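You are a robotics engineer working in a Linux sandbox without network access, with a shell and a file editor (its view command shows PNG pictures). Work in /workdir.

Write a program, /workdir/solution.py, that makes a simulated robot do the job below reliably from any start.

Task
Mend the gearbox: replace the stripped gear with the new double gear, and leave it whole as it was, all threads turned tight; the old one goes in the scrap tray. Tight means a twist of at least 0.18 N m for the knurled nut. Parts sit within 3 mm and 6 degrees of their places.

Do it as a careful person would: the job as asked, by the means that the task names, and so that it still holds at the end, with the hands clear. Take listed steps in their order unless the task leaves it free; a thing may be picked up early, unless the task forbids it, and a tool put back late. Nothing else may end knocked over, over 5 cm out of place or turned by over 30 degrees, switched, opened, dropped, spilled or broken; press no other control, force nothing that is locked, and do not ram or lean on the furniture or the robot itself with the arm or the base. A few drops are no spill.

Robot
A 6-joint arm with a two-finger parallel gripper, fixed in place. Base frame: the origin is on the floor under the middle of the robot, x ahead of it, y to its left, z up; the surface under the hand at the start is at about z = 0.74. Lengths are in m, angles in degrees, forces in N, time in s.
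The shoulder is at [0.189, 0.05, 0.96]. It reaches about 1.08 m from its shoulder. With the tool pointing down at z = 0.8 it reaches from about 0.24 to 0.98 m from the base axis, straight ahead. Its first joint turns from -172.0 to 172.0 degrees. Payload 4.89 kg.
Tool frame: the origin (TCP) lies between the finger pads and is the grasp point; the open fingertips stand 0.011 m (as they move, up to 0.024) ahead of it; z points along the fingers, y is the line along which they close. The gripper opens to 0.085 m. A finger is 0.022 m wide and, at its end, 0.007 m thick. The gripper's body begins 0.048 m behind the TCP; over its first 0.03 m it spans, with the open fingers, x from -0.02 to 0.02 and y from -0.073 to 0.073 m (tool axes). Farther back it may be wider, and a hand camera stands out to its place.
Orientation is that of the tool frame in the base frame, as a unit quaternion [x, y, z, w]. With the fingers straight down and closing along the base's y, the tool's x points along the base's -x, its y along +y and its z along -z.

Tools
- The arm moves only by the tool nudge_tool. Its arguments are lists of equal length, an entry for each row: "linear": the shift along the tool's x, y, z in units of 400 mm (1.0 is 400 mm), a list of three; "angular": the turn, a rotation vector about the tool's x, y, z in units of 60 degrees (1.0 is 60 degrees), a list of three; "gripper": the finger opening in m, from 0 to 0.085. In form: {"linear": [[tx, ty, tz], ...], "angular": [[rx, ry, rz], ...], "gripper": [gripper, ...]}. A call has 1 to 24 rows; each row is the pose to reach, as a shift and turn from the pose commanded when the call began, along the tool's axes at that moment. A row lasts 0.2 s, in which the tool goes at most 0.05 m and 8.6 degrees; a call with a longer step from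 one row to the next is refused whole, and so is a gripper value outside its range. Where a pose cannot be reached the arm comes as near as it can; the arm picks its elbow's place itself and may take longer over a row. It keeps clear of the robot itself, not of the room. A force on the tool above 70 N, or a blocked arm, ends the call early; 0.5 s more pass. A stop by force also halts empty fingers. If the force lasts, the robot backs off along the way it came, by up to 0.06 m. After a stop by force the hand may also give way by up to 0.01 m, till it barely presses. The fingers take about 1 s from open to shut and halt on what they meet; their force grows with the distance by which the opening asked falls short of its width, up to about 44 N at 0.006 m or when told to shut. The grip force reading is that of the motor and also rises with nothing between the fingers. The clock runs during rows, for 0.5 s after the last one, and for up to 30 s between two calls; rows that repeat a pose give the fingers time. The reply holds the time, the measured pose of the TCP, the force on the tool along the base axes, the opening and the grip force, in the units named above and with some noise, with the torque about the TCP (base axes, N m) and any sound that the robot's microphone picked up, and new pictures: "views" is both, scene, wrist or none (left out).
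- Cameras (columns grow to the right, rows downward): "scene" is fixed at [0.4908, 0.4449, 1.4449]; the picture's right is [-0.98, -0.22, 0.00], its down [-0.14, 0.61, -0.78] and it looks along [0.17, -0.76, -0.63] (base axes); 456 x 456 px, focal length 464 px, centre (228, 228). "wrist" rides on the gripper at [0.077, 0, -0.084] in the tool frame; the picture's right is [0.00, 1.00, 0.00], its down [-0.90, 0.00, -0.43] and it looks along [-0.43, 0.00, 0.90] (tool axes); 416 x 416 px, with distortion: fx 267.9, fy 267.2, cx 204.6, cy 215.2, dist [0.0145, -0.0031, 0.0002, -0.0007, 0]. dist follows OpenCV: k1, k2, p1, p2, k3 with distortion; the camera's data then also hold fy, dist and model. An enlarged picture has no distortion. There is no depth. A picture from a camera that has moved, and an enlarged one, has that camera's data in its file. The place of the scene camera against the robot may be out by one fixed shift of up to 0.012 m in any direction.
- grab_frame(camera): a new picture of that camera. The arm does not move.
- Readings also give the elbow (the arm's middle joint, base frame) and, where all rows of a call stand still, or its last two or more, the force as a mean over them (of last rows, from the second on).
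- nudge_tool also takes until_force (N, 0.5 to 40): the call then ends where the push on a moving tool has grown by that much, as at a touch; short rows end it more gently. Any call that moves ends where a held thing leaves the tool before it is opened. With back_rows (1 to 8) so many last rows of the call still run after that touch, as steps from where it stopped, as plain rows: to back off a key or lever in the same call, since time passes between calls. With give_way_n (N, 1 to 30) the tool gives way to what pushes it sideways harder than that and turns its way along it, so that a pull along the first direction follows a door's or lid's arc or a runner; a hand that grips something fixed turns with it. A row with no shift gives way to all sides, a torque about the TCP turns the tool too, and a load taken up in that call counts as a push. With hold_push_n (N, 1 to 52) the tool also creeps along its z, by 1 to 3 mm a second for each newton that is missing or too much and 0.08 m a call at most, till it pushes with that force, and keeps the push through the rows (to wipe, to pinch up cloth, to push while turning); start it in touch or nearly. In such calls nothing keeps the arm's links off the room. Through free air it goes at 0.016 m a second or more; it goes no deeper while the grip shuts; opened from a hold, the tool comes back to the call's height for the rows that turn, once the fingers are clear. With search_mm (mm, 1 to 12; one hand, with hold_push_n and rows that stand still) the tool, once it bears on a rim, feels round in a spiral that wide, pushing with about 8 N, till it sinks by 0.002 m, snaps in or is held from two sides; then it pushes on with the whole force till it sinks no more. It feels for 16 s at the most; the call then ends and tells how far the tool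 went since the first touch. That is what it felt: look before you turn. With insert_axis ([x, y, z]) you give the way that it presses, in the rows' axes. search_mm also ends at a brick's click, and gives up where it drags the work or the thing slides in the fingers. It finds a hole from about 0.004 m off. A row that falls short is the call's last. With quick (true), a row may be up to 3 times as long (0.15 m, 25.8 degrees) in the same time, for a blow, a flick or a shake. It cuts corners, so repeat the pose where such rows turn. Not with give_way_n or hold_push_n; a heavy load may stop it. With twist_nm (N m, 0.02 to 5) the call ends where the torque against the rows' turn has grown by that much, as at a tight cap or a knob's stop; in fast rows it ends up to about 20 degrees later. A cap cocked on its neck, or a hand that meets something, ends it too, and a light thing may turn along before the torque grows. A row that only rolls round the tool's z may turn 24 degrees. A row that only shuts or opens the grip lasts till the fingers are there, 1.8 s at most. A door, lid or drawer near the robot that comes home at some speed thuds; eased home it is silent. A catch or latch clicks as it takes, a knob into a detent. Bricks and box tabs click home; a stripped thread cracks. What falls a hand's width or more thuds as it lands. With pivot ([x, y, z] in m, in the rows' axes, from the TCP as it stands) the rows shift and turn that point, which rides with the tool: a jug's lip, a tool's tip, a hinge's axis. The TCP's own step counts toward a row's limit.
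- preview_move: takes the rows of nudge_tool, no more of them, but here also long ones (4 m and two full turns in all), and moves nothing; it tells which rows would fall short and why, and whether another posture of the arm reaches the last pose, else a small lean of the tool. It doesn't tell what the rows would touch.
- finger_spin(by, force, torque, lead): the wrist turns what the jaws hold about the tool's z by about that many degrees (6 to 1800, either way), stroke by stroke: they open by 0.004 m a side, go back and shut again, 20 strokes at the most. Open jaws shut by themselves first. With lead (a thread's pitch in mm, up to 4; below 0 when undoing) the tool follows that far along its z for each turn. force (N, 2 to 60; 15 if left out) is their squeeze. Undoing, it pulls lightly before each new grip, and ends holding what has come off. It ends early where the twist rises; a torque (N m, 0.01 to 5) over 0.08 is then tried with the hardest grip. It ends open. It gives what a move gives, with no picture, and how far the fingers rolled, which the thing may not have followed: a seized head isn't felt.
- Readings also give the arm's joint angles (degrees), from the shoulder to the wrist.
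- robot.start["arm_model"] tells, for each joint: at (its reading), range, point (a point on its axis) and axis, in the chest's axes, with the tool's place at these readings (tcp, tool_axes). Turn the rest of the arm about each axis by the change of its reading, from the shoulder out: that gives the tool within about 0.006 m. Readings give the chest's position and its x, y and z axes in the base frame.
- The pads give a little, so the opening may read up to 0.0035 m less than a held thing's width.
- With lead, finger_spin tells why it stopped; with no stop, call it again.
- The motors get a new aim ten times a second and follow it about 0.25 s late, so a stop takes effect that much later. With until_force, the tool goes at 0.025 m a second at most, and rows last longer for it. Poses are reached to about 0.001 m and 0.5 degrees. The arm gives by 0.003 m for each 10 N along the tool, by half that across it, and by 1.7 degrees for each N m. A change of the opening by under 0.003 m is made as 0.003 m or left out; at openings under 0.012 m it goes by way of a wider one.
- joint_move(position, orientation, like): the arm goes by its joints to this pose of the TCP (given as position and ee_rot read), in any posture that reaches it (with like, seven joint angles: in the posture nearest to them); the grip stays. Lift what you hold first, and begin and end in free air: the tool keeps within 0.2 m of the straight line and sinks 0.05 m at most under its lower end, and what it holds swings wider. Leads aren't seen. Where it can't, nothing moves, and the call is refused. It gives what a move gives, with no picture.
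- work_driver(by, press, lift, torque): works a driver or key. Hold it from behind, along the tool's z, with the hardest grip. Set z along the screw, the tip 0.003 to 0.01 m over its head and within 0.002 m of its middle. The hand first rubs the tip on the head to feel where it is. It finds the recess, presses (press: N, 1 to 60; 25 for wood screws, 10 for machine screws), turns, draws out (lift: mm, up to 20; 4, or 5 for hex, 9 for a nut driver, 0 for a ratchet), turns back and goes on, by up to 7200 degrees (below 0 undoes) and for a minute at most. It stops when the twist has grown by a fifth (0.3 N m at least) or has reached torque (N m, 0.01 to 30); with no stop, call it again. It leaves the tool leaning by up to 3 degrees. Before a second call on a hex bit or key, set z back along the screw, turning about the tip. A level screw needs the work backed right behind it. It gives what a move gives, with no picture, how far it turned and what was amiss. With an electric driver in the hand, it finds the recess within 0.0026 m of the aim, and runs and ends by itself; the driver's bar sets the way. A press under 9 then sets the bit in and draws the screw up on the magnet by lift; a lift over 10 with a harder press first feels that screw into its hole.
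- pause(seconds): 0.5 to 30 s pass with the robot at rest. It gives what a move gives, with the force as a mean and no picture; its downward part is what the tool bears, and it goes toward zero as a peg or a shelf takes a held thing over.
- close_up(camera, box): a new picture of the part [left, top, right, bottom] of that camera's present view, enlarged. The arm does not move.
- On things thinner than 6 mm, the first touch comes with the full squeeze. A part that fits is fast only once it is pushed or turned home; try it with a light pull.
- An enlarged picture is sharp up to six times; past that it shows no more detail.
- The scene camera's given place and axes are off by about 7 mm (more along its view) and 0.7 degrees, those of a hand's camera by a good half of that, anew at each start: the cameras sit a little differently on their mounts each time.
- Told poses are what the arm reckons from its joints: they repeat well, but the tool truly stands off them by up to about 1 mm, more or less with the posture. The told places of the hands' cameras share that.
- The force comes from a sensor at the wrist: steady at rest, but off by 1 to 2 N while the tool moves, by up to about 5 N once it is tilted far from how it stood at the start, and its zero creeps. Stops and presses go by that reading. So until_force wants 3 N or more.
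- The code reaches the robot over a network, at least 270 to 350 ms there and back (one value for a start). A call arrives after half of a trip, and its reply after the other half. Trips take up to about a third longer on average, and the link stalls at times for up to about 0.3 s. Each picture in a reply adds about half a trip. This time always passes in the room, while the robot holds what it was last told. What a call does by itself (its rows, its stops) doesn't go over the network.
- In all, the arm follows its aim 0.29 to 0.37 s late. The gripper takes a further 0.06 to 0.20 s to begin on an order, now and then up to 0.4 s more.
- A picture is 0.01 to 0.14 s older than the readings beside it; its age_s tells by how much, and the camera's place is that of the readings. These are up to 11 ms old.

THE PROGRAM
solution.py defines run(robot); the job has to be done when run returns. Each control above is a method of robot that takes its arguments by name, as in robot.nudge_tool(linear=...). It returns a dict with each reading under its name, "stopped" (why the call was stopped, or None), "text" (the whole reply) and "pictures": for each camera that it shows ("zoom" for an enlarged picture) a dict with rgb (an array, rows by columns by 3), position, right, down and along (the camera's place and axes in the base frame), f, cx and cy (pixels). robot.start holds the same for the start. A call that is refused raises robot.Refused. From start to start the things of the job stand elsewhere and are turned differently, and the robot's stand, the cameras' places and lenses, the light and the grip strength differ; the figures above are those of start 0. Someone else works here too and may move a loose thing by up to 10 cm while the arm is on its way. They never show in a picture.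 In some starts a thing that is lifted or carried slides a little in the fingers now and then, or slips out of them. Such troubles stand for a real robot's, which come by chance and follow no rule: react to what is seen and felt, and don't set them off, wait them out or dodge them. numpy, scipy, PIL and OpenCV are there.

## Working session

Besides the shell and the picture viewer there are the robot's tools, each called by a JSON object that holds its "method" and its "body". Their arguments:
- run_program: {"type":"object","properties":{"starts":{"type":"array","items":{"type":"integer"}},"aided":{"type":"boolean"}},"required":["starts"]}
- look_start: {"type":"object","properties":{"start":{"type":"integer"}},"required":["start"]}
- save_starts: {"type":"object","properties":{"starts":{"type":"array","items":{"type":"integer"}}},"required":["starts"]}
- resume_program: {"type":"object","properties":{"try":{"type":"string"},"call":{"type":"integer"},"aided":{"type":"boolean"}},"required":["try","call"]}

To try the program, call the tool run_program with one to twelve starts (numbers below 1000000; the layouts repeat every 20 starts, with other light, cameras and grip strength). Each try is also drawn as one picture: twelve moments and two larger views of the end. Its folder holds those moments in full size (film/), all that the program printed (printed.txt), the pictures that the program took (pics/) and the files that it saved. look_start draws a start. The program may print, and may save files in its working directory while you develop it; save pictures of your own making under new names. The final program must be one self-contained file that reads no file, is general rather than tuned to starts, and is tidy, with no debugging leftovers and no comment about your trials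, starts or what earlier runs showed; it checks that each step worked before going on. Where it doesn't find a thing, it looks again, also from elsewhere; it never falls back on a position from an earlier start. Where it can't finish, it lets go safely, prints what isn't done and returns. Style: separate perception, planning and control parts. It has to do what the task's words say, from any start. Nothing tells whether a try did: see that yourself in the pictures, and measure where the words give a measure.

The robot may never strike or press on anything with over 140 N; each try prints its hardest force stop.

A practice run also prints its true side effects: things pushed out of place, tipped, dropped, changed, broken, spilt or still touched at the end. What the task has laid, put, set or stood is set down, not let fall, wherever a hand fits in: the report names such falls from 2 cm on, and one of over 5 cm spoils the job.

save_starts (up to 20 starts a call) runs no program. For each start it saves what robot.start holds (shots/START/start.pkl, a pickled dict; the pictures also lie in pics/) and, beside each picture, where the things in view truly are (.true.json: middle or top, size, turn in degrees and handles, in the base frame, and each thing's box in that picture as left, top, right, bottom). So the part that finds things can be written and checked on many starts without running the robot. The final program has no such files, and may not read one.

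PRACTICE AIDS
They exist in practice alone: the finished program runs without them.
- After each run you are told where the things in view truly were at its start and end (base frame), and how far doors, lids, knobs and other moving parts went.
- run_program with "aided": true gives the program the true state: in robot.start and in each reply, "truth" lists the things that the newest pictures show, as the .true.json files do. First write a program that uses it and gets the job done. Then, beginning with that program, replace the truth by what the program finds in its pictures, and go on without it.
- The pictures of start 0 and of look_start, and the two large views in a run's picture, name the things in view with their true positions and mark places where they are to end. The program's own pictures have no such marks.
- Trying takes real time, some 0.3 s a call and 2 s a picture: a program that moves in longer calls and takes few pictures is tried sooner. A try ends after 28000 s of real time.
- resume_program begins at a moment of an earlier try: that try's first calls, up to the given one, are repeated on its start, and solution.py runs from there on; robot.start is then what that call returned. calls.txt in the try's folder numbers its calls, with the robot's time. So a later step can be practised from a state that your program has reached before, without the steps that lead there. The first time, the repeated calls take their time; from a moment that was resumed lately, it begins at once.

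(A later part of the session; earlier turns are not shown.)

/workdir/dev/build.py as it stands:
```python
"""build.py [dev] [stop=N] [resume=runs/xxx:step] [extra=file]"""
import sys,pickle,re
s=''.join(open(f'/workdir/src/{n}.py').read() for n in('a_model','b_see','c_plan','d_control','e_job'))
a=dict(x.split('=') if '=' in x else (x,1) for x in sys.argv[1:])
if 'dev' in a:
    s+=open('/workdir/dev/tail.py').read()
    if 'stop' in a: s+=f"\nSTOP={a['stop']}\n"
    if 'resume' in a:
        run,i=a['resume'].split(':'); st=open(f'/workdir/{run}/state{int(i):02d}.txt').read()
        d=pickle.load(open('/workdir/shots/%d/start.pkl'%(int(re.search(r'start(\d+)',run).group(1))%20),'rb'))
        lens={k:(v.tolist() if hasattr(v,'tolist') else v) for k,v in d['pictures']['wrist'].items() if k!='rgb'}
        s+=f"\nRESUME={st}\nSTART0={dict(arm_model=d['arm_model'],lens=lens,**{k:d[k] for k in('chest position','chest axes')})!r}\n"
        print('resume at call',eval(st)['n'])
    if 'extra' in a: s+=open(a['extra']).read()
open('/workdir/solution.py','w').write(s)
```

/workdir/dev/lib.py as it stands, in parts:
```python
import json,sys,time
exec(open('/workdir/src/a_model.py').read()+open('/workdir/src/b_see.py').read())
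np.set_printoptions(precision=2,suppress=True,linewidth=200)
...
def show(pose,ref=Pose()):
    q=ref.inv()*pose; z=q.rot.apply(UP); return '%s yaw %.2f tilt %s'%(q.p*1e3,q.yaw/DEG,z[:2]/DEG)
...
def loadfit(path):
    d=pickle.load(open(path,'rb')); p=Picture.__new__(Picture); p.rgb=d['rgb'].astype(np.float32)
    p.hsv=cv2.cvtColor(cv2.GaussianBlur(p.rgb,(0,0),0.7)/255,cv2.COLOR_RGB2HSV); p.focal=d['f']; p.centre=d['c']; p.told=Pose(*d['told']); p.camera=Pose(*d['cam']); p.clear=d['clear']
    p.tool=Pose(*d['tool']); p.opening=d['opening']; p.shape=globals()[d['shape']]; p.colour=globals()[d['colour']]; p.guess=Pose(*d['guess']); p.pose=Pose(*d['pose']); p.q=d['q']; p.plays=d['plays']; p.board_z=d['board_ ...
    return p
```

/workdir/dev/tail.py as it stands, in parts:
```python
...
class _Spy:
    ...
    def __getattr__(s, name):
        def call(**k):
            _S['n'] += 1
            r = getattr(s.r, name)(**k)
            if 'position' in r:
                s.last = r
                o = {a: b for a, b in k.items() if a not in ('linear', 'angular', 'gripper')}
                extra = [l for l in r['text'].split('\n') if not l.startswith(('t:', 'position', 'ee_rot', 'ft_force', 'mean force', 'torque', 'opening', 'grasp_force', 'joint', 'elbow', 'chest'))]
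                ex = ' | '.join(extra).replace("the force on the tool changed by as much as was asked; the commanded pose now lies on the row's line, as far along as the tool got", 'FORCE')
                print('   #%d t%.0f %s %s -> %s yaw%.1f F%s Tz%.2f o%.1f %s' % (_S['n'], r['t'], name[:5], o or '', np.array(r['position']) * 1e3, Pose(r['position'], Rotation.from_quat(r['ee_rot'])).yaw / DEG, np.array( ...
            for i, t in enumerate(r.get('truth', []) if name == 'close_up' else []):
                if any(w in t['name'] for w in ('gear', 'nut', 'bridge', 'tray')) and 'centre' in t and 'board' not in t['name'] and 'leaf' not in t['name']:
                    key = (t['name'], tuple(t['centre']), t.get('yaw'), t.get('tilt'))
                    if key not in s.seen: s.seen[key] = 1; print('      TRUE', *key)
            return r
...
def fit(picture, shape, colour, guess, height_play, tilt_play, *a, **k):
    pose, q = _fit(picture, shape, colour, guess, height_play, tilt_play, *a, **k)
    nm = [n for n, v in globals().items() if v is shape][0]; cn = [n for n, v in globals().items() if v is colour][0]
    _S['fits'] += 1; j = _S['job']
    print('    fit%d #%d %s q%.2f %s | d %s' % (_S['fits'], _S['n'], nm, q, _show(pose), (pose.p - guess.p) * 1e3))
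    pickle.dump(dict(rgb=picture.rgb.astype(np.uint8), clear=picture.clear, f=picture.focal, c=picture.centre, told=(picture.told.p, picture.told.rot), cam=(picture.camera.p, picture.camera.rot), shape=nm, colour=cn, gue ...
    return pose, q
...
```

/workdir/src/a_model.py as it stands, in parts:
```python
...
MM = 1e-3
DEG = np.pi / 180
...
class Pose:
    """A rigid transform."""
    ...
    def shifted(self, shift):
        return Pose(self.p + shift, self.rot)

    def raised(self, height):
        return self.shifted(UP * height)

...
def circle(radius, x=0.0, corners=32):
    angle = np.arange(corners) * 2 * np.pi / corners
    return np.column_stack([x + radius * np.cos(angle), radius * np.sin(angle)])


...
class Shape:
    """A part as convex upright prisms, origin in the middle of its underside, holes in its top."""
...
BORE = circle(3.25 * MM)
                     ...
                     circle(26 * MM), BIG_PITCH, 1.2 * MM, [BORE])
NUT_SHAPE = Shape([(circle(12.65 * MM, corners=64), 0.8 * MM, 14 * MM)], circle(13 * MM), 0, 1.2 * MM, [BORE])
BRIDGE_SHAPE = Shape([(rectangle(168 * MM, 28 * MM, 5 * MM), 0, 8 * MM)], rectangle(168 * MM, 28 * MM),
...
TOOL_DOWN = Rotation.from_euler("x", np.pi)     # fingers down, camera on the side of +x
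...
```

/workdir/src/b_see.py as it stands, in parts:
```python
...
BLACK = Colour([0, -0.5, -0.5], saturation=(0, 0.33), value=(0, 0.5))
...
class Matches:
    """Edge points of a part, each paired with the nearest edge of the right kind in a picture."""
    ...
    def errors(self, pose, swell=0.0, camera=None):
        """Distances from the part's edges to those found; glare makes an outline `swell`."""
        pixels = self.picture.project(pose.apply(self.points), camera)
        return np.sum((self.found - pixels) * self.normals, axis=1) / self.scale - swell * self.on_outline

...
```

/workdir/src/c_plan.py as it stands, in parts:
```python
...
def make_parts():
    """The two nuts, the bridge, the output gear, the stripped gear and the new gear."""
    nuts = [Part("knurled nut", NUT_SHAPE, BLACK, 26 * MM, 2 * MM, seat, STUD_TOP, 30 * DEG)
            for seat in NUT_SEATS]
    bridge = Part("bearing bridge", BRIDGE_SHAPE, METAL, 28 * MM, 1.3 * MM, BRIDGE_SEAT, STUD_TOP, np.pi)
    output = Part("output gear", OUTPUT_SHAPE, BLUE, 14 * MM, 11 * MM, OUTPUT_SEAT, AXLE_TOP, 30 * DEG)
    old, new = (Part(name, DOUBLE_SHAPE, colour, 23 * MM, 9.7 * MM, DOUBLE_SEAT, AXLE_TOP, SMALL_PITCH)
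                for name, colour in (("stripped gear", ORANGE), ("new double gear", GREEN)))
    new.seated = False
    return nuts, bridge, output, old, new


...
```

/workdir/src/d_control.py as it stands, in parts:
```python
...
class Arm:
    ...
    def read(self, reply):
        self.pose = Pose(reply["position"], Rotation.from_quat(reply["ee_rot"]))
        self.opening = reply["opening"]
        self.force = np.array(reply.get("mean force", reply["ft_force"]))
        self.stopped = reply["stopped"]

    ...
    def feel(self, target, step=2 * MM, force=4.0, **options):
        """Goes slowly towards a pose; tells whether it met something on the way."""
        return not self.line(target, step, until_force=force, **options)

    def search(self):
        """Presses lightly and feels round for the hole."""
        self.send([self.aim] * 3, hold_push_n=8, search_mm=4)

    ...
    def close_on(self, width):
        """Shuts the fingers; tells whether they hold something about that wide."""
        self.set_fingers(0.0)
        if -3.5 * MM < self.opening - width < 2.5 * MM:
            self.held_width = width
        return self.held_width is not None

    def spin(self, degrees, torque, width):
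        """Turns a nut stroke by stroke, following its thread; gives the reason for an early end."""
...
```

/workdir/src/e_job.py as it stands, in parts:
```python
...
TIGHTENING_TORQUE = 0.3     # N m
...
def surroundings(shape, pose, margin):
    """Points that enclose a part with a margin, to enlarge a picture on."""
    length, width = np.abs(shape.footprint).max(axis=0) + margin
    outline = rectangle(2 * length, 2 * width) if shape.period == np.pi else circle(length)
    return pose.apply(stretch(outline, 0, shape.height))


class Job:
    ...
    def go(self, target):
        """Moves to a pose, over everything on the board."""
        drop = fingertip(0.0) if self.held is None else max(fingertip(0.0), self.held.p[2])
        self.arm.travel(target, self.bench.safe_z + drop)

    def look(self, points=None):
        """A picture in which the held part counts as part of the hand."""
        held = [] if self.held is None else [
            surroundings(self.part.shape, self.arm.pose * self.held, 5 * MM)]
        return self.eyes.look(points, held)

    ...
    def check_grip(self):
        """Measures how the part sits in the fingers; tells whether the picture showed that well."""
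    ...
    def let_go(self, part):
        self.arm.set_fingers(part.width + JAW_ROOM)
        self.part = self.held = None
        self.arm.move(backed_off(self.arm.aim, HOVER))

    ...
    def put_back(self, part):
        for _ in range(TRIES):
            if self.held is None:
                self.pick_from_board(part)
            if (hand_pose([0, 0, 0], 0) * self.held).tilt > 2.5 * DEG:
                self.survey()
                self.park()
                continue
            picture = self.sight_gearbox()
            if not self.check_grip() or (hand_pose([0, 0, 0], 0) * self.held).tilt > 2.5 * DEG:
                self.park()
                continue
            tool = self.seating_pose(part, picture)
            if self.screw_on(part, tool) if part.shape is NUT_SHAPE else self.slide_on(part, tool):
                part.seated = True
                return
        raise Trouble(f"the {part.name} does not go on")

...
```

View /workdir/dev/m.png

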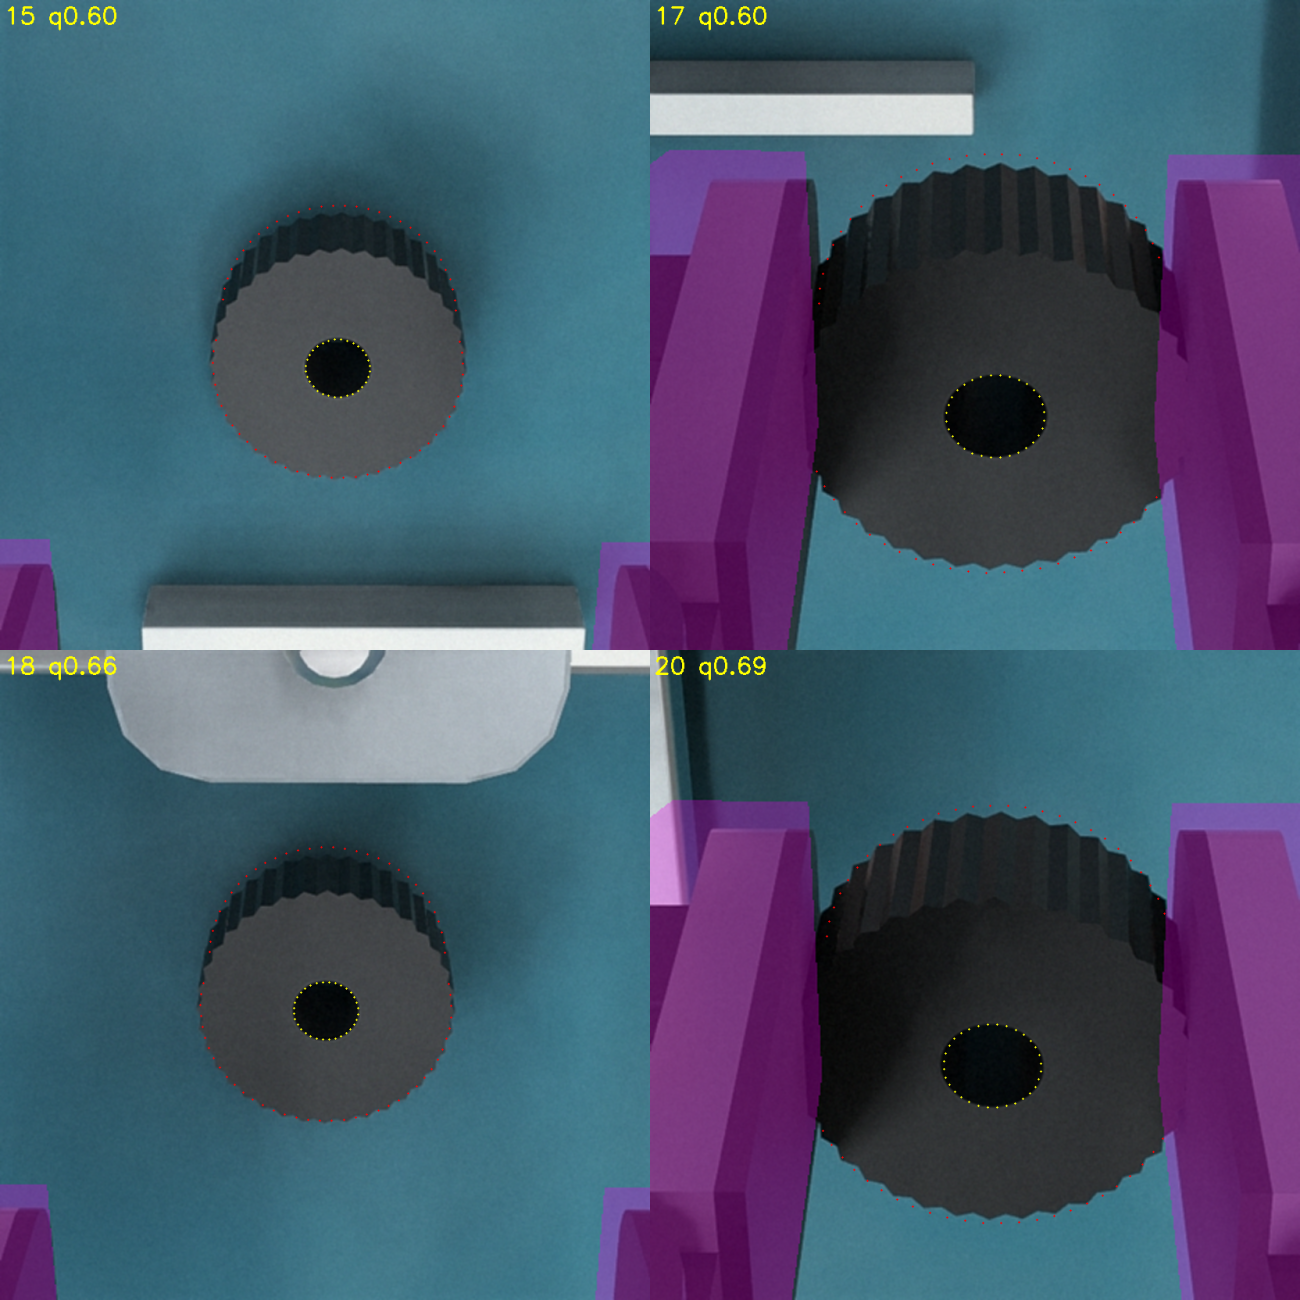

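```bash
cd /workdir && cat > dev/t3.py <<'EOF'
exec(open('/workdir/dev/lib.py').read())
P={i:loadfit(f'/workdir/runs/010_start0/fit{i:03d}.pkl') for i in (15,18,21,17,20,23,26)}
for r,b,bore in [(12.65,2,3.25),(12.65,3,3.25),(12.65,4,3.25),(12.5,3,3.25),(12.5,4,3.25),(12.8,4,3.25),(12.5,4,3.1)]:
    S=Shape([(circle(r*MM,corners=64),b*MM,14*MM)],circle(13*MM),0,1.2*MM,[circle(bore*MM)])
    print(r,b,bore)
    for i,p in P.items():
        pose,q=fit(p,S,BLACK,p.guess,*p.plays,5*MM)
        m=Matches(p,S,BLACK,pose,.6*MM); e=m.errors(pose)*1e3
        print('   ',i,'q%.2f'%q,show(pose,p.tool*Pose([0,0,0],TOOL_DOWN)) if p.plays[1]>.01 else show(pose),'out %.2f+-%.2f rim %.2f+-%.2f'%(e[m.on_outline].mean(),e[m.on_outline].std(),e[~m.on_outline].mean(),e[~m.on_outline].std()))
EOF
python3 dev/t3.py
```

```text
12.65 2 3.25
    15 q0.71 [ 477.54 -265.23  750.22] yaw -0.00 tilt [0.   0.05] out -0.02+-0.29 rim -0.07+-0.09
    18 q0.75 [ 584.05 -474.11  750.22] yaw 0.00 tilt [0.   0.05] out -0.04+-0.26 rim -0.06+-0.10
    21 q0.79 [ 584.98 -473.74  750.22] yaw -0.00 tilt [0.   0.05] out 0.00+-0.26 rim -0.08+-0.11
    17 q0.79 [ -2.    -0.45 -26.29] yaw -89.87 tilt [ 3.11 -1.31] out -0.19+-0.25 rim -0.06+-0.06
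    20 q0.80 [ -1.82  -0.53 -26.12] yaw -89.98 tilt [2.96 1.05] out -0.19+-0.26 rim -0.06+-0.06
    23 q0.82 [ -1.88  -0.58 -25.77] yaw -89.84 tilt [3.44 0.05] out -0.18+-0.25 rim -0.06+-0.06
    26 q0.85 [ -2.03  -0.34 -26.08] yaw -90.22 tilt [ 3.2  -2.26] out -0.18+-0.26 rim -0.07+-0.06
12.65 3 3.25
    15 q0.89 [ 477.54 -265.15  750.25] yaw -0.00 tilt [0.   0.03] out 0.08+-0.20 rim -0.06+-0.05
    18 q0.93 [ 584.06 -474.02  750.25] yaw -0.00 tilt [0.   0.03] out 0.07+-0.18 rim -0.06+-0.05
    21 q0.87 [ 584.99 -473.63  750.26] yaw -0.00 tilt [0.   0.03] out 0.10+-0.21 rim -0.07+-0.05
    17 q0.88 [ -0.86  -0.48 -25.28] yaw -89.86 tilt [ 1.9  -1.24] out -0.14+-0.18 rim -0.05+-0.04
    20 q0.94 [ -0.65  -0.55 -25.08] yaw -89.99 tilt [1.69 1.1 ] out -0.13+-0.19 rim -0.05+-0.04
    23 q0.94 [ -0.67  -0.58 -24.71] yaw -89.84 tilt [ 2.09 -0.02] out -0.13+-0.18 rim -0.05+-0.04
    26 q0.96 [ -0.6   -0.56 -24.81] yaw -90.18 tilt [ 1.62 -1.4 ] out -0.15+-0.16 rim -0.05+-0.04
12.65 4 3.25
    15 q0.99 [ 477.54 -265.02  750.29] yaw 0.00 tilt [ 0. -0.] out 0.18+-0.15 rim -0.06+-0.02
    18 q0.99 [ 584.05 -473.9   750.29] yaw -0.00 tilt [0. 0.] out 0.16+-0.15 rim -0.06+-0.02
    21 q0.97 [ 584.98 -473.51  750.3 ] yaw -0.00 tilt [ 0. -0.] out 0.20+-0.16 rim -0.07+-0.02
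    17 q1.00 [  0.61  -0.52 -23.98] yaw -89.84 tilt [ 0.35 -1.1 ] out -0.09+-0.13 rim -0.03+-0.01
    20 q1.00 [  0.82  -0.72 -23.74] yaw -90.00 tilt [0.22 1.74] out -0.09+-0.13 rim -0.04+-0.01
    23 q1.00 [  0.76  -0.69 -23.43] yaw -89.84 tilt [0.63 0.38] out -0.08+-0.13 rim -0.04+-0.01
    26 q1.00 [  0.71  -0.66 -23.6 ] yaw -90.17 tilt [ 0.47 -1.02] out -0.11+-0.12 rim -0.04+-0.01
12.5 3 3.25
    15 q0.87 [ 477.54 -265.14  750.28] yaw -0.00 tilt [0.   0.03] out 0.21+-0.23 rim -0.06+-0.04
    18 q0.91 [ 584.05 -474.    750.27] yaw -0.00 tilt [0.   0.03] out 0.22+-0.19 rim -0.06+-0.05
    21 q0.87 [ 584.99 -473.62  750.28] yaw -0.00 tilt [0.   0.03] out 0.24+-0.24 rim -0.07+-0.05
    17 q0.90 [ -0.56  -0.47 -24.91] yaw -89.86 tilt [ 1.87 -1.27] out -0.05+-0.18 rim -0.03+-0.04
    20 q0.92 [ -0.36  -0.54 -24.73] yaw -89.99 tilt [1.68 1.04] out -0.04+-0.19 rim -0.04+-0.04
    23 q0.94 [ -0.38  -0.59 -24.35] yaw -89.84 tilt [2.1  0.04] out -0.04+-0.19 rim -0.04+-0.04
    26 q0.98 [ -0.33  -0.52 -24.49] yaw -90.18 tilt [ 1.61 -1.58] out -0.06+-0.17 rim -0.04+-0.03
12.5 4 3.25
    15 q0.99 [ 477.54 -265.01  750.31] yaw -0.00 tilt [ 0. -0.] out 0.33+-0.16 rim -0.06+-0.02
    18 q0.99 [ 584.06 -473.88  750.31] yaw -0.00 tilt [0. 0.] out 0.31+-0.15 rim -0.06+-0.02
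    21 q0.97 [ 584.99 -473.5   750.32] yaw 0.00 tilt [ 0. -0.] out 0.33+-0.20 rim -0.07+-0.02
    17 q0.96 [  0.9   -0.56 -23.63] yaw -89.84 tilt [ 0.26 -0.97] out 0.01+-0.13 rim -0.02+-0.01
    20 q1.00 [  1.1   -0.68 -23.42] yaw -90.00 tilt [0.16 1.55] out 0.01+-0.13 rim -0.03+-0.01
    23 q1.00 [  1.02  -0.65 -23.12] yaw -89.84 tilt [0.61 0.21] out 0.01+-0.13 rim -0.03+-0.01
    26 q1.00 [  0.98  -0.64 -23.27] yaw -90.17 tilt [ 0.46 -1.09] out -0.01+-0.12 rim -0.03+-0.01
12.8 4 3.25
    15 q1.00 [ 477.54 -265.04  750.27] yaw -0.00 tilt [ 0. -0.] out 0.02+-0.15 rim -0.06+-0.02
    18 q1.00 [ 584.05 -473.91  750.27] yaw 0.00 tilt [0. 0.] out 0.01+-0.15 rim -0.06+-0.02
    21 q0.99 [ 584.98 -473.52  750.28] yaw -0.00 tilt [0. 0.] out 0.05+-0.15 rim -0.07+-0.02
    17 q1.00 [  0.34  -0.54 -24.31] yaw -89.84 tilt [ 0.38 -1.03] out -0.18+-0.12 rim -0.04+-0.02
    20 q1.00 [  0.57  -0.7  -24.06] yaw -90.00 tilt [0.22 1.7 ] out -0.17+-0.13 rim -0.05+-0.02
    23 q1.00 [  0.5   -0.7  -23.76] yaw -89.84 tilt [0.62 0.45] out -0.17+-0.13 rim -0.05+-0.01
    26 q1.00 [  0.43  -0.65 -23.93] yaw -90.17 tilt [ 0.51 -1.03] out -0.19+-0.12 rim -0.05+-0.01
12.5 4 3.1
    15 q0.99 [ 477.53 -264.97  750.33] yaw 0.00 tilt [0.   0.01] out 0.32+-0.16 rim -0.21+-0.05
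    18 q0.99 [ 584.06 -473.85  750.33] yaw -0.00 tilt [0.   0.01] out 0.30+-0.15 rim -0.21+-0.03
    21 q0.96 [ 584.98 -473.46  750.34] yaw -0.00 tilt [0.   0.01] out 0.33+-0.20 rim -0.22+-0.04
    17 q1.00 [  1.89  -0.5  -22.19] yaw -89.85 tilt [ 1.1  -1.22] out -0.24+-0.13 rim -0.10+-0.03
    20 q1.00 [  2.08  -0.7  -22.  ] yaw -89.99 tilt [0.94 1.56] out -0.23+-0.13 rim -0.11+-0.03
    23 q1.00 [  2.01  -0.65 -21.7 ] yaw -89.84 tilt [1.37 0.16] out -0.22+-0.13 rim -0.11+-0.03
    26 q1.00 [  2.02  -0.62 -21.81] yaw -90.17 tilt [ 1.12 -1.21] out -0.25+-0.12 rim -0.11+-0.03
```

```bash
cd /workdir && python3 - <<'EOF'
import re
s=open('src/a_model.py').read()
s=s.replace('''NUT_SHAPE = Shape([(circle(12.65 * MM, corners=64), 0.8 * MM, 14 * MM)], circle(13 * MM), 0, 1.2 * MM, [BORE])''','''NUT_SHAPE = Shape([(circle(12.7 * MM, corners=64), 4 * MM, 14 * MM), (circle(6 * MM), 0, 4 * MM)],
                  circle(13 * MM), 0, 1.2 * MM, [circle(3.3 * MM)])''')
open('src/a_model.py','w').write(s)
s=open('src/c_plan.py').read()
s=s.replace("26 * MM, 2 * MM, seat","26 * MM, 3 * MM, seat")
open('src/c_plan.py','w').write(s)
s=open('src/e_job.py').read()
s=s.replace("""        if (hand_pose""","""        if (hand_pose""").replace("tilt > 2.5 * DEG","tilt > 4 * DEG")
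open('src/e_job.py','w').write(s)
EOF
sed -i "s/for i, t in enumerate(r.get('truth', \[\]) if name == 'close_up' else \[\]):/for i, t in enumerate(r.get('truth', [])):/" dev/tail.py
cat > /tmp/x1.py <<'EOF'

def screw_on(self, nut, tool):
    arm = self.arm
    print('tool at seat', tool.p*1e3)
    self.go(tool.raised(nut.entry + 6 * MM))
    met = arm.feel(tool.raised(nut.entry - 6 * MM), 1 * MM, 4.0, give_way_n=2)
    print('gap', (arm.pose.p - tool.p)*1e3)
    self.look(surroundings(nut.shape, arm.pose*self.held, 8*MM))
    for k in range(6):
        why = arm.spin(720, TIGHTENING_TORQUE, nut.width)
        print('gap', (arm.pose.p - tool.p)*1e3, why)
        self.look(surroundings(nut.shape, arm.pose*self.held, 8*MM))
        if why: break
    self.let_go(nut)
    self.look()
    return True
Job.screw_on = screw_on
EOF
python3 dev/build.py dev resume=runs/010_start0:10 stop=11 extra=/tmp/x1.py
```

```text
resume at call 161
```

{"method": "resume_program", "body": {"try": "010_start0", "call": 161, "aided": true}}

```text
start 0: the program ran to its end; ended at 974 s after 28 calls; force stops 0; side effects: none; picture: runs/011_start0/film.png
truly, at the start (base frame, m): double gear middle [0.574, -0.567, 0.76], turned 171.0 degrees; output gear middle [0.585, -0.383, 0.811], turned -90.0 degrees; bearing bridge middle [0.585, -0.35, 0.814], turned -90.0 degrees; knurled nut middle [0.585, -0.277, 0.825], turned -90.0 degrees; knurled nut middle [0.585, -0.423, 0.825], turned -90.0 degrees; stripped gear middle [0.585, -0.346, 0.798], turned -90.0 degrees; scrap tray top [0.61, -0.145, 0.754], turned -90.0 degrees; gearbox frame middle [0.585, -0.35, 0.788], turned -90.0 degrees; motor pinion middle [0.585, -0.31, 0.791], turned to 0.0 degrees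 (shut 0.0, open 360.0); gearbox project board middle [0.595, -0.35, 0.749], turned -90.0 degrees
truly, at the end (base frame, m): double gear middle [0.585, -0.346, 0.798], turned 89.0 degrees; output gear middle [0.585, -0.382, 0.811], turned -90.0 degrees; bearing bridge middle [0.584, -0.35, 0.814], turned -90.0 degrees; knurled nut middle [0.585, -0.277, 0.825], turned 150.0 degrees; knurled nut middle [0.477, -0.35, 0.757], turned -91.0 degrees; stripped gear middle [0.605, -0.131, 0.764], turned -90.0 degrees; scrap tray top [0.61, -0.145, 0.754], turned -90.0 degrees; gearbox frame middle [0.585, -0.35, 0.788], turned -90.0 degrees; gearbox project board middle [0.595, -0.35, 0.749], turned -90.0 degrees; scrap tray middle [0.61, -0.145, 0.763], turned -90.0 degrees; hand towel middle [0.877, -0.442, 0.757], its own corners [[0.939, -0.419, 0.743], [0.97, -0.564, 0.744], [0.906, -0.447, 0.774], [0.834, -0.296, 0.743]], 39% lying open; gearbox leaflet middle [0.948, -0.085, 0.873], turned -89.0 degrees
truly, parts that move: motor pinion turns from 0 (shut) to 360 (open) degrees: 0 at the start, 0 to 0 on the way, 0 at the end

      TRUE knurled nut (0.508, -0.355, 0.856) 178.0 0
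      TRUE knurled nut (0.508, -0.354, 0.856) 178.0 0
    fit2 #173 PLATE_SHAPE q1.00 [ 584.46 -348.08  785.23] yaw -90.32 tilt [-0. -0.] | d [-0.95 -0.19 -0.  ]
  > check_grip
    fit3 #174 NUT_SHAPE q0.98 [ 508.69 -352.56  849.73] yaw -90.16 tilt [ 0.63 -0.08] | d [0.42 1.54 0.8 ]
    held True [  2.19  -0.41 -25.48] yaw 180.00 tilt [ 0.24 -0.79]
tool at seat [ 584.44 -277.27  843.71]
   #175 t785 nudge  -> [ 583.9 -277.5  865.3] yaw89.8 F[ 0.4 -0.8 -0.7] Tz-0.04 o25.9 
      TRUE knurled nut (0.584, -0.277, 0.846) 178.0 0
   #176 t786 nudge  -> [ 584.  -277.6  857.7] yaw89.8 F[ 0.1 -0.7 -1.1] Tz-0.02 o25.9 
      TRUE knurled nut (0.584, -0.277, 0.838) 178.0 0
   #177 t789 nudge {'until_force': 4.0, 'give_way_n': 2} -> [ 584.2 -277.   850.5] yaw89.8 F[-1.7  0.5 -1.4] Tz-0.02 o25.9 stopped in row 9: FORCE
      TRUE double gear (0.584, -0.346, 0.798) 90.0 0
      TRUE output gear (0.584, -0.382, 0.811) -90.0 0
      TRUE bearing bridge (0.584, -0.35, 0.814) -90.0 0
      TRUE knurled nut (0.584, -0.277, 0.831) 178.0 0
      TRUE gearbox frame (0.584, -0.35, 0.788) -90.0 0
gap [-0.24  0.27  6.79]
   #179 t844 finge {'by': 720, 'force': 30, 'torque': 0.3, 'lead': 1.0} -> [ 584.4 -275.9  848.6] yaw90.2 F[ 0.32 -0.51 -0.48] Tz-0.04 o38.7 fingers rolled: 720.0 | strokes: 6
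      TRUE knurled nut (0.585, -0.277, 0.829) 177.0 0
gap [-0.04  1.37  4.89] 
   #181 t900 finge {'by': 720, 'force': 30, 'torque': 0.3, 'lead': 1.0} -> [ 584.6 -275.7  846.6] yaw90.2 F[ 0.28 -0.64 -0.51] Tz-0.04 o38.7 fingers rolled: 720.0 | strokes: 6
      TRUE knurled nut (0.585, -0.277, 0.827) 177.0 0
gap [0.16 1.57 2.89] 
   #183 t956 finge {'by': 720, 'force': 30, 'torque': 0.3, 'lead': 1.0} -> [ 584.9 -275.9  844.8] yaw90.0 F[ 0.58 -0.66 -0.15] Tz-0.05 o38.7 fingers rolled: 720.0 | strokes: 6
      TRUE knurled nut (0.585, -0.277, 0.825) 176.0 0
gap [0.46 1.37 1.09] 
   #185 t970 finge {'by': 720, 'force': 30, 'torque': 0.3, 'lead': 1.0} -> [ 585.  -275.9  844.9] yaw68.1 F[ 0.49  0.12 -0.86] Tz-0.04 o38.4 fingers rolled: 10.0 | strokes: 2 | stopped: the twist at the wrist rose to the torque asked for
      TRUE knurled nut (0.585, -0.277, 0.825) 150.0 0
gap [0.56 1.37 1.19] the twist at the wrist rose to the torque asked for
   #187 t972 nudge  -> [ 585.1 -275.9  844.9] yaw68.1 F[ 0.47  0.16 -0.89] Tz-0.04 o42.4 
   #188 t973 nudge  -> [ 584.6 -275.7  905.1] yaw68.1 F[ 0.8 -0.8 -0.9] Tz-0.05 o42.4 
Done: tighten the first nut.
```

```bash
cd /workdir
cat > /tmp/x1.py <<'EOF'

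def screw_on(self, nut, tool):
    arm = self.arm
    print('tool at seat', tool.p*1e3)
    for off in ([0,0,0],[1.5,0,0],[0,-2.2,0],[-2,2,0]):
        t = tool.shifted(np.array(off)*MM)
        print('OFFSET', off)
        self.go(t.raised(nut.entry + 5 * MM))
        met = arm.feel(t.raised(nut.entry - 6 * MM), 1 * MM, 4.0, give_way_n=2)
        print('gap', (arm.pose.p - tool.p)*1e3)
        met = arm.feel(arm.aim.raised(-5*MM), 1 * MM, 4.0, give_way_n=2)
        print('gap', (arm.pose.p - tool.p)*1e3)
        arm.search()
        print('gap', (arm.pose.p - tool.p)*1e3)
        met = arm.feel(arm.aim.raised(8*MM), 1 * MM, 6.0)
        print('pull', met, (arm.pose.p - tool.p)*1e3)
        self.check_grip()
    self.go(tool.raised(nut.entry + 5 * MM))
    met = arm.feel(tool.raised(nut.entry - 6 * MM), 1 * MM, 4.0, give_way_n=2)
    arm.spin(300, TIGHTENING_TORQUE, nut.width)
    arm.close_on(nut.width)
    met = arm.feel(arm.aim.raised(5*MM), 1 * MM, 4.0)
    print('pull', met, (arm.pose.p - tool.p)*1e3)
    self.let_go(nut)
    return True
Job.screw_on = screw_on
EOF
python3 dev/build.py dev resume=runs/010_start0:10 stop=11 extra=/tmp/x1.py
```

```text
resume at call 161
```

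{"method": "resume_program", "body": {"try": "010_start0", "call": 161, "aided": true}}

```text
start 0: the program ran to its end; ended at 890 s after 45 calls; force stops 0; side effects: none; picture: runs/012_start0/film.png
truly, at the start (base frame, m): double gear middle [0.574, -0.567, 0.76], turned 171.0 degrees; output gear middle [0.585, -0.383, 0.811], turned -90.0 degrees; bearing bridge middle [0.585, -0.35, 0.814], turned -90.0 degrees; knurled nut middle [0.585, -0.277, 0.825], turned -90.0 degrees; knurled nut middle [0.585, -0.423, 0.825], turned -90.0 degrees; stripped gear middle [0.585, -0.346, 0.798], turned -90.0 degrees; scrap tray top [0.61, -0.145, 0.754], turned -90.0 degrees; gearbox frame middle [0.585, -0.35, 0.788], turned -90.0 degrees; motor pinion middle [0.585, -0.31, 0.791], turned to 0.0 degrees (shut 0.0, open 360.0); gearbox project board middle [0.595, -0.35, 0.749], turned -90.0 degrees
truly, at the end (base frame, m): double gear middle [0.585, -0.346, 0.798], turned 90.0 degrees; output gear middle [0.585, -0.383, 0.811], turned -90.0 degrees; bearing bridge middle [0.585, -0.35, 0.814], turned -90.0 degrees; knurled nut middle [0.584, -0.277, 0.83], turned -129.0 degrees; knurled nut middle [0.477, -0.35, 0.757], turned -91.0 degrees; stripped gear middle [0.605, -0.131, 0.764], turned -90.0 degrees; scrap tray top [0.61, -0.145, 0.754], turned -90.0 degrees; motor pinion middle [0.585, -0.31, 0.791], turned to -0.0 degrees (shut 0.0, open 360.0); gearbox frame middle [0.585, -0.35, 0.788], turned -90.0 degrees; gearbox project board middle [0.595, -0.35, 0.749], turned -90.0 degrees; scrap tray middle [0.61, -0.145, 0.763], turned -90.0 degrees; hand towel middle [0.877, -0.442, 0.757], its own corners [[0.939, -0.419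, 0.743], [0.97, -0.564, 0.744], [0.906, -0.447, 0.774], [0.834, -0.296, 0.743]], 39% lying open; gearbox leaflet middle [0.948, -0.085, 0.873], turned -89.0 degrees
truly, parts that move: motor pinion turns from 0 (shut) to 360 (open) degrees: 0 at the start, 0 to 0 on the way, -0 at the end
0]
   #194 t832 nudge  -> [ 581.9 -274.1  857.6] yaw89.8 F[-0.1 -0.9 -1. ] Tz-0.03 o25.9 
      TRUE knurled nut (0.582, -0.274, 0.838) 179.0 1
   #195 t834 nudge {'until_force': 4.0, 'give_way_n': 2} -> [ 582.2 -274.6  852.6] yaw89.8 F[-0.1 -0.2  0. ] Tz-0.04 o25.9 stopped in row 8: FORCE
      TRUE knurled nut (0.582, -0.274, 0.833) 179.0 1
gap [-2.52  1.55  8.73]
   #196 t835 nudge {'until_force': 4.0, 'give_way_n': 2} -> [ 582.3 -274.6  852.5] yaw89.8 F[-0.2 -0.2  0.4] Tz-0.04 o25.9 stopped in row 4: FORCE
gap [-2.42  1.55  8.63]
   #197 t846 nudge {'hold_push_n': 8, 'search_mm': 4} -> [ 584.3 -277.   850.4] yaw89.8 F[-0.33  0.02  7.09] Tz-0.02 o25.6 the tool went since the first touch: [0.0022, -0.0025, -0.002] | stopped in row 3: it sank and bears again, or is held from two sides; the commanded pose is now the measured one
      TRUE output gear (0.586, -0.383, 0.811) -90.0 0
      TRUE knurled nut (0.585, -0.277, 0.831) 175.0 0
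gap [-0.42 -0.85  6.53]
   #198 t849 nudge {'until_force': 6.0} -> [ 583.8 -276.9  858.7] yaw89.8 F[ 0.   0.1 -1. ] Tz-0.05 o25.6 
      TRUE output gear (0.585, -0.383, 0.811) -90.0 0
      TRUE knurled nut (0.584, -0.277, 0.839) 175.0 0
      TRUE gearbox frame (0.585, -0.35, 0.788) -89.0 0
pull False [-0.92 -0.75 14.83]
  > check_grip
    fit7 #199 NUT_SHAPE q0.98 [ 584.41 -275.07  833.41] yaw -89.83 tilt [-0.04  0.09] | d [ 0.12 -0.42  0.1 ]
    held True [  2.01  -0.5  -25.28] yaw -179.67 tilt [-0.31 -0.21]
   #200 t851 nudge  -> [ 584.7 -275.7  857.7] yaw89.8 F[-0.1 -0.2 -0.8] Tz-0.04 o25.6 
      TRUE knurled nut (0.585, -0.276, 0.838) 175.0 1
   #201 t853 nudge {'until_force': 4.0, 'give_way_n': 2} -> [ 584.4 -276.   850.3] yaw89.8 F[-0.9 -0.9 -1.1] Tz-0.02 o25.6 stopped in row 8: FORCE
      TRUE knurled nut (0.584, -0.277, 0.831) 171.0 0
   #202 t883 finge {'by': 300, 'force': 30, 'torque': 0.3, 'lead': 1.0} -> [ 584.2 -276.5  849.8] yaw149.7 F[-0.07 -0.16 -0.79] Tz-0.04 o38.4 fingers rolled: 300.0 | strokes: 4
      TRUE knurled nut (0.584, -0.277, 0.83) -129.0 0
   #203 t885 nudge  -> [ 584.4 -276.7  849.9] yaw149.7 F[-0.1  -0.16 -0.52] Tz-0.03 o25.6 
   #204 t886 nudge {'until_force': 4.0} -> [ 584.5 -276.7  849.9] yaw149.7 F[-0.4  0.1 -0.7] Tz-0.02 o25.6 stopped in row 4: FORCE
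pull True [-0.22 -0.55  6.03]
   #205 t888 nudge  -> [ 584.5 -276.7  849.9] yaw149.7 F[-0.11 -0.1  -0.67] Tz-0.03 o42.4 
   #206 t890 nudge  -> [ 583.1 -276.7  910.2] yaw149.7 F[ 0.1  0.  -0.8] Tz-0.04 o42.4 
Done: tighten the first nut.
```

```bash
cd /workdir; sed -n '/tool at seat/,$p' runs/012_start0/printed.txt | grep -v -E "TRUE (double|output|bearing|gearbox)" | cut -c1-330
```

```text
tool at seat [ 584.72 -276.15  843.87]
OFFSET [0, 0, 0]
   #175 t785 nudge  -> [ 585.  -275.5  865.8] yaw89.7 F[-0.2 -0.7 -0.7] Tz-0.03 o25.9 
      TRUE knurled nut (0.585, -0.276, 0.846) 178.0 2
   #176 t786 nudge  -> [ 584.9 -275.9  856.6] yaw89.7 F[ 0.5 -0.6 -0.4] Tz-0.03 o25.9 
      TRUE knurled nut (0.585, -0.276, 0.837) 178.0 2
   #177 t789 nudge {'until_force': 4.0, 'give_way_n': 2} -> [ 584.6 -276.1  850.6] yaw89.7 F[ 0.3 -0.4 -0.4] Tz-0.03 o25.9 stopped in row 9: FORCE
      TRUE knurled nut (0.585, -0.277, 0.831) 178.0 0
gap [-0.12  0.05  6.73]
   #178 t790 nudge {'until_force': 4.0, 'give_way_n': 2} -> [ 584.6 -276.1  850.6] yaw89.7 F[ 0.4 -0.3 -0.6] Tz-0.04 o25.9 stopped in row 4: FORCE
gap [-0.12  0.05  6.73]
   #179 t797 nudge {'hold_push_n': 8, 'search_mm': 4} -> [ 584.2 -276.   850.6] yaw89.8 F[-0.25 -0.17  6.93] Tz-0.03 o25.9 the tool went since the first touch: [-0.0004, 0.0001, 0.0001] | stopped in row 3: it sank and bears again, or is held from two sides; the commanded pose is now the measured one
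gap [-0.52  0.15  6.73]
   #180 t799 nudge {'until_force': 6.0} -> [ 583.8 -275.8  851. ] yaw89.7 F[ 0.9 -0.8 -1.3] Tz-0.03 o25.9 stopped in row 4: FORCE
      TRUE knurled nut (0.584, -0.277, 0.831) 178.0 1
pull True [-0.92  0.35  7.13]
  > check_grip
    fit4 #181 NUT_SHAPE q0.94 [ 584.37 -274.5   825.63] yaw -89.99 tilt [-0.35 -0.1 ] | d [-0.08  0.54  0.26]
    held True [  1.45  -0.2  -25.37] yaw -179.67 tilt [-0.42 -0.46]
OFFSET [1.5, 0, 0]
   #182 t801 nudge  -> [ 586.  -276.3  857.3] yaw89.7 F[ 0.3 -0.4 -1.2] Tz-0.03 o25.9 
      TRUE knurled nut (0.586, -0.277, 0.837) 178.0 0
   #183 t803 nudge {'until_force': 4.0, 'give_way_n': 2} -> [ 584.7 -276.2  850.7] yaw89.7 F[-0.3 -0.4 -4.1] Tz-0.03 o25.9 stopped in row 7: FORCE
      TRUE knurled nut (0.585, -0.277, 0.831) 179.0 0
gap [-0.02 -0.05  6.83]
   #184 t805 nudge {'until_force': 4.0, 'give_way_n': 2} -> [ 585.1 -276.3  850.6] yaw89.7 F[ 0.6 -0.7  0.1] Tz-0.03 o25.9 stopped in row 5: FORCE
gap [ 0.38 -0.15  6.73]
   #185 t811 nudge {'hold_push_n': 8, 'search_mm': 4} -> [ 583.9 -276.3  851.7] yaw89.8 F[-0.68 -0.06  7.3 ] Tz-0.03 o25.9 the tool went since the first touch: [-0.0012, 0.0001, 0.0008] | stopped in row 3: it sank and bears again, or is held from two sides; the commanded pose is now the measured one
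      TRUE knurled nut (0.585, -0.277, 0.832) 179.0 1
gap [-0.82 -0.15  7.83]
   #186 t814 nudge {'until_force': 6.0} -> [ 582.8 -276.3  858.9] yaw89.8 F[ 0.2 -0.8 -0.5] Tz-0.04 o25.9 
      TRUE knurled nut (0.583, -0.277, 0.839) 179.0 1
pull False [-1.92 -0.15 15.03]
  > check_grip
    fit5 #187 NUT_SHAPE q0.92 [ 583.99 -274.62  833.35] yaw -89.83 tilt [-0.27 -0.1 ] | d [ 0.63  0.16 -0.19]
    held True [  1.61  -0.83 -25.57] yaw -179.66 tilt [ 0.07 -0.54]
OFFSET [0, -2.2, 0]
   #188 t815 nudge  -> [ 584.6 -278.8  856.4] yaw89.8 F[ 0.  -0.9 -0.3] Tz-0.05 o25.9 
      TRUE knurled nut (0.585, -0.279, 0.837) 179.0 0
   #189 t817 nudge {'until_force': 4.0, 'give_way_n': 2} -> [ 584.5 -278.5  852.7] yaw89.8 F[ 0.6 -0.4 -0.3] Tz-0.04 o25.9 stopped in row 6: FORCE
      TRUE knurled nut (0.585, -0.279, 0.833) 179.0 0
gap [-0.22 -2.35  8.83]
   #190 t819 nudge {'until_force': 4.0, 'give_way_n': 2} -> [ 584.6 -278.5  852.7] yaw89.8 F[ 0.7 -0.7 -0.5] Tz-0.04 o25.9 stopped in row 4: FORCE
gap [-0.12 -2.35  8.83]
   #191 t827 nudge {'hold_push_n': 8, 'search_mm': 4} -> [ 584.6 -277.4  850.6] yaw89.8 F[0.86 0.26 7.05] Tz-0.05 o25.9 the tool went since the first touch: [-0.0001, 0.0012, -0.002] | stopped in row 3: it sank and bears again, or is held from two sides; the commanded pose is now the measured one
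gap [-0.12 -1.25  6.73]
   #192 t830 nudge {'until_force': 6.0} -> [ 583.9 -277.1  859. ] yaw89.8 F[-0.3 -0.3 -1. ] Tz-0.04 o25.9 
      TRUE knurled nut (0.584, -0.277, 0.839) 179.0 1
pull False [-0.82 -0.95 15.13]
  > check_grip
    fit6 #193 NUT_SHAPE q0.96 [ 584.47 -274.85  833.61] yaw -89.83 tilt [-0.22 -0.01] | d [-0.45  0.82  0.18]
    held True [  2.43  -0.38 -25.38] yaw -179.67 tilt [-0.42 -0.19]
OFFSET [-2, 2, 0]
   #194 t832 nudge  -> [ 581.9 -274.1  857.6] yaw89.8 F[-0.1 -0.9 -1. ] Tz-0.03 o25.9 
      TRUE knurled nut (0.582, -0.274, 0.838) 179.0 1
   #195 t834 nudge {'until_force': 4.0, 'give_way_n': 2} -> [ 582.2 -274.6  852.6] yaw89.8 F[-0.1 -0.2  0. ] Tz-0.04 o25.9 stopped in row 8: FORCE
      TRUE knurled nut (0.582, -0.274, 0.833) 179.0 1
gap [-2.52  1.55  8.73]
   #196 t835 nudge {'until_force': 4.0, 'give_way_n': 2} -> [ 582.3 -274.6  852.5] yaw89.8 F[-0.2 -0.2  0.4] Tz-0.04 o25.9 stopped in row 4: FORCE
gap [-2.42  1.55  8.63]
   #197 t846 nudge {'hold_push_n': 8, 'search_mm': 4} -> [ 584.3 -277.   850.4] yaw89.8 F[-0.33  0.02  7.09] Tz-0.02 o25.6 the tool went since the first touch: [0.0022, -0.0025, -0.002] | stopped in row 3: it sank and bears again, or is held from two sides; the commanded pose is now the measured one
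      TRUE knurled nut (0.585, -0.277, 0.831) 175.0 0
gap [-0.42 -0.85  6.53]
   #198 t849 nudge {'until_force': 6.0} -> [ 583.8 -276.9  858.7] yaw89.8 F[ 0.   0.1 -1. ] Tz-0.05 o25.6 
      TRUE knurled nut (0.584, -0.277, 0.839) 175.0 0
pull False [-0.92 -0.75 14.83]
  > check_grip
    fit7 #199 NUT_SHAPE q0.98 [ 584.41 -275.07  833.41] yaw -89.83 tilt [-0.04  0.09] | d [ 0.12 -0.42  0.1 ]
    held True [  2.01  -0.5  -25.28] yaw -179.67 tilt [-0.31 -0.21]
   #200 t851 nudge  -> [ 584.7 -275.7  857.7] yaw89.8 F[-0.1 -0.2 -0.8] Tz-0.04 o25.6 
      TRUE knurled nut (0.585, -0.276, 0.838) 175.0 1
   #201 t853 nudge {'until_force': 4.0, 'give_way_n': 2} -> [ 584.4 -276.   850.3] yaw89.8 F[-0.9 -0.9 -1.1] Tz-0.02 o25.6 stopped in row 8: FORCE
      TRUE knurled nut (0.584, -0.277, 0.831) 171.0 0
   #202 t883 finge {'by': 300, 'force': 30, 'torque': 0.3, 'lead': 1.0} -> [ 584.2 -276.5  849.8] yaw149.7 F[-0.07 -0.16 -0.79] Tz-0.04 o38.4 fingers rolled: 300.0 | strokes: 4
      TRUE knurled nut (0.584, -0.277, 0.83) -129.0 0
   #203 t885 nudge  -> [ 584.4 -276.7  849.9] yaw149.7 F[-0.1  -0.16 -0.52] Tz-0.03 o25.6 
   #204 t886 nudge {'until_force': 4.0} -> [ 584.5 -276.7  849.9] yaw149.7 F[-0.4  0.1 -0.7] Tz-0.02 o25.6 stopped in row 4: FORCE
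pull True [-0.22 -0.55  6.03]
   #205 t888 nudge  -> [ 584.5 -276.7  849.9] yaw149.7 F[-0.11 -0.1  -0.67] Tz-0.03 o42.4 
   #206 t890 nudge  -> [ 583.1 -276.7  910.2] yaw149.7 F[ 0.1  0.  -0.8] Tz-0.04 o42.4 
Done: tighten the first nut.
```

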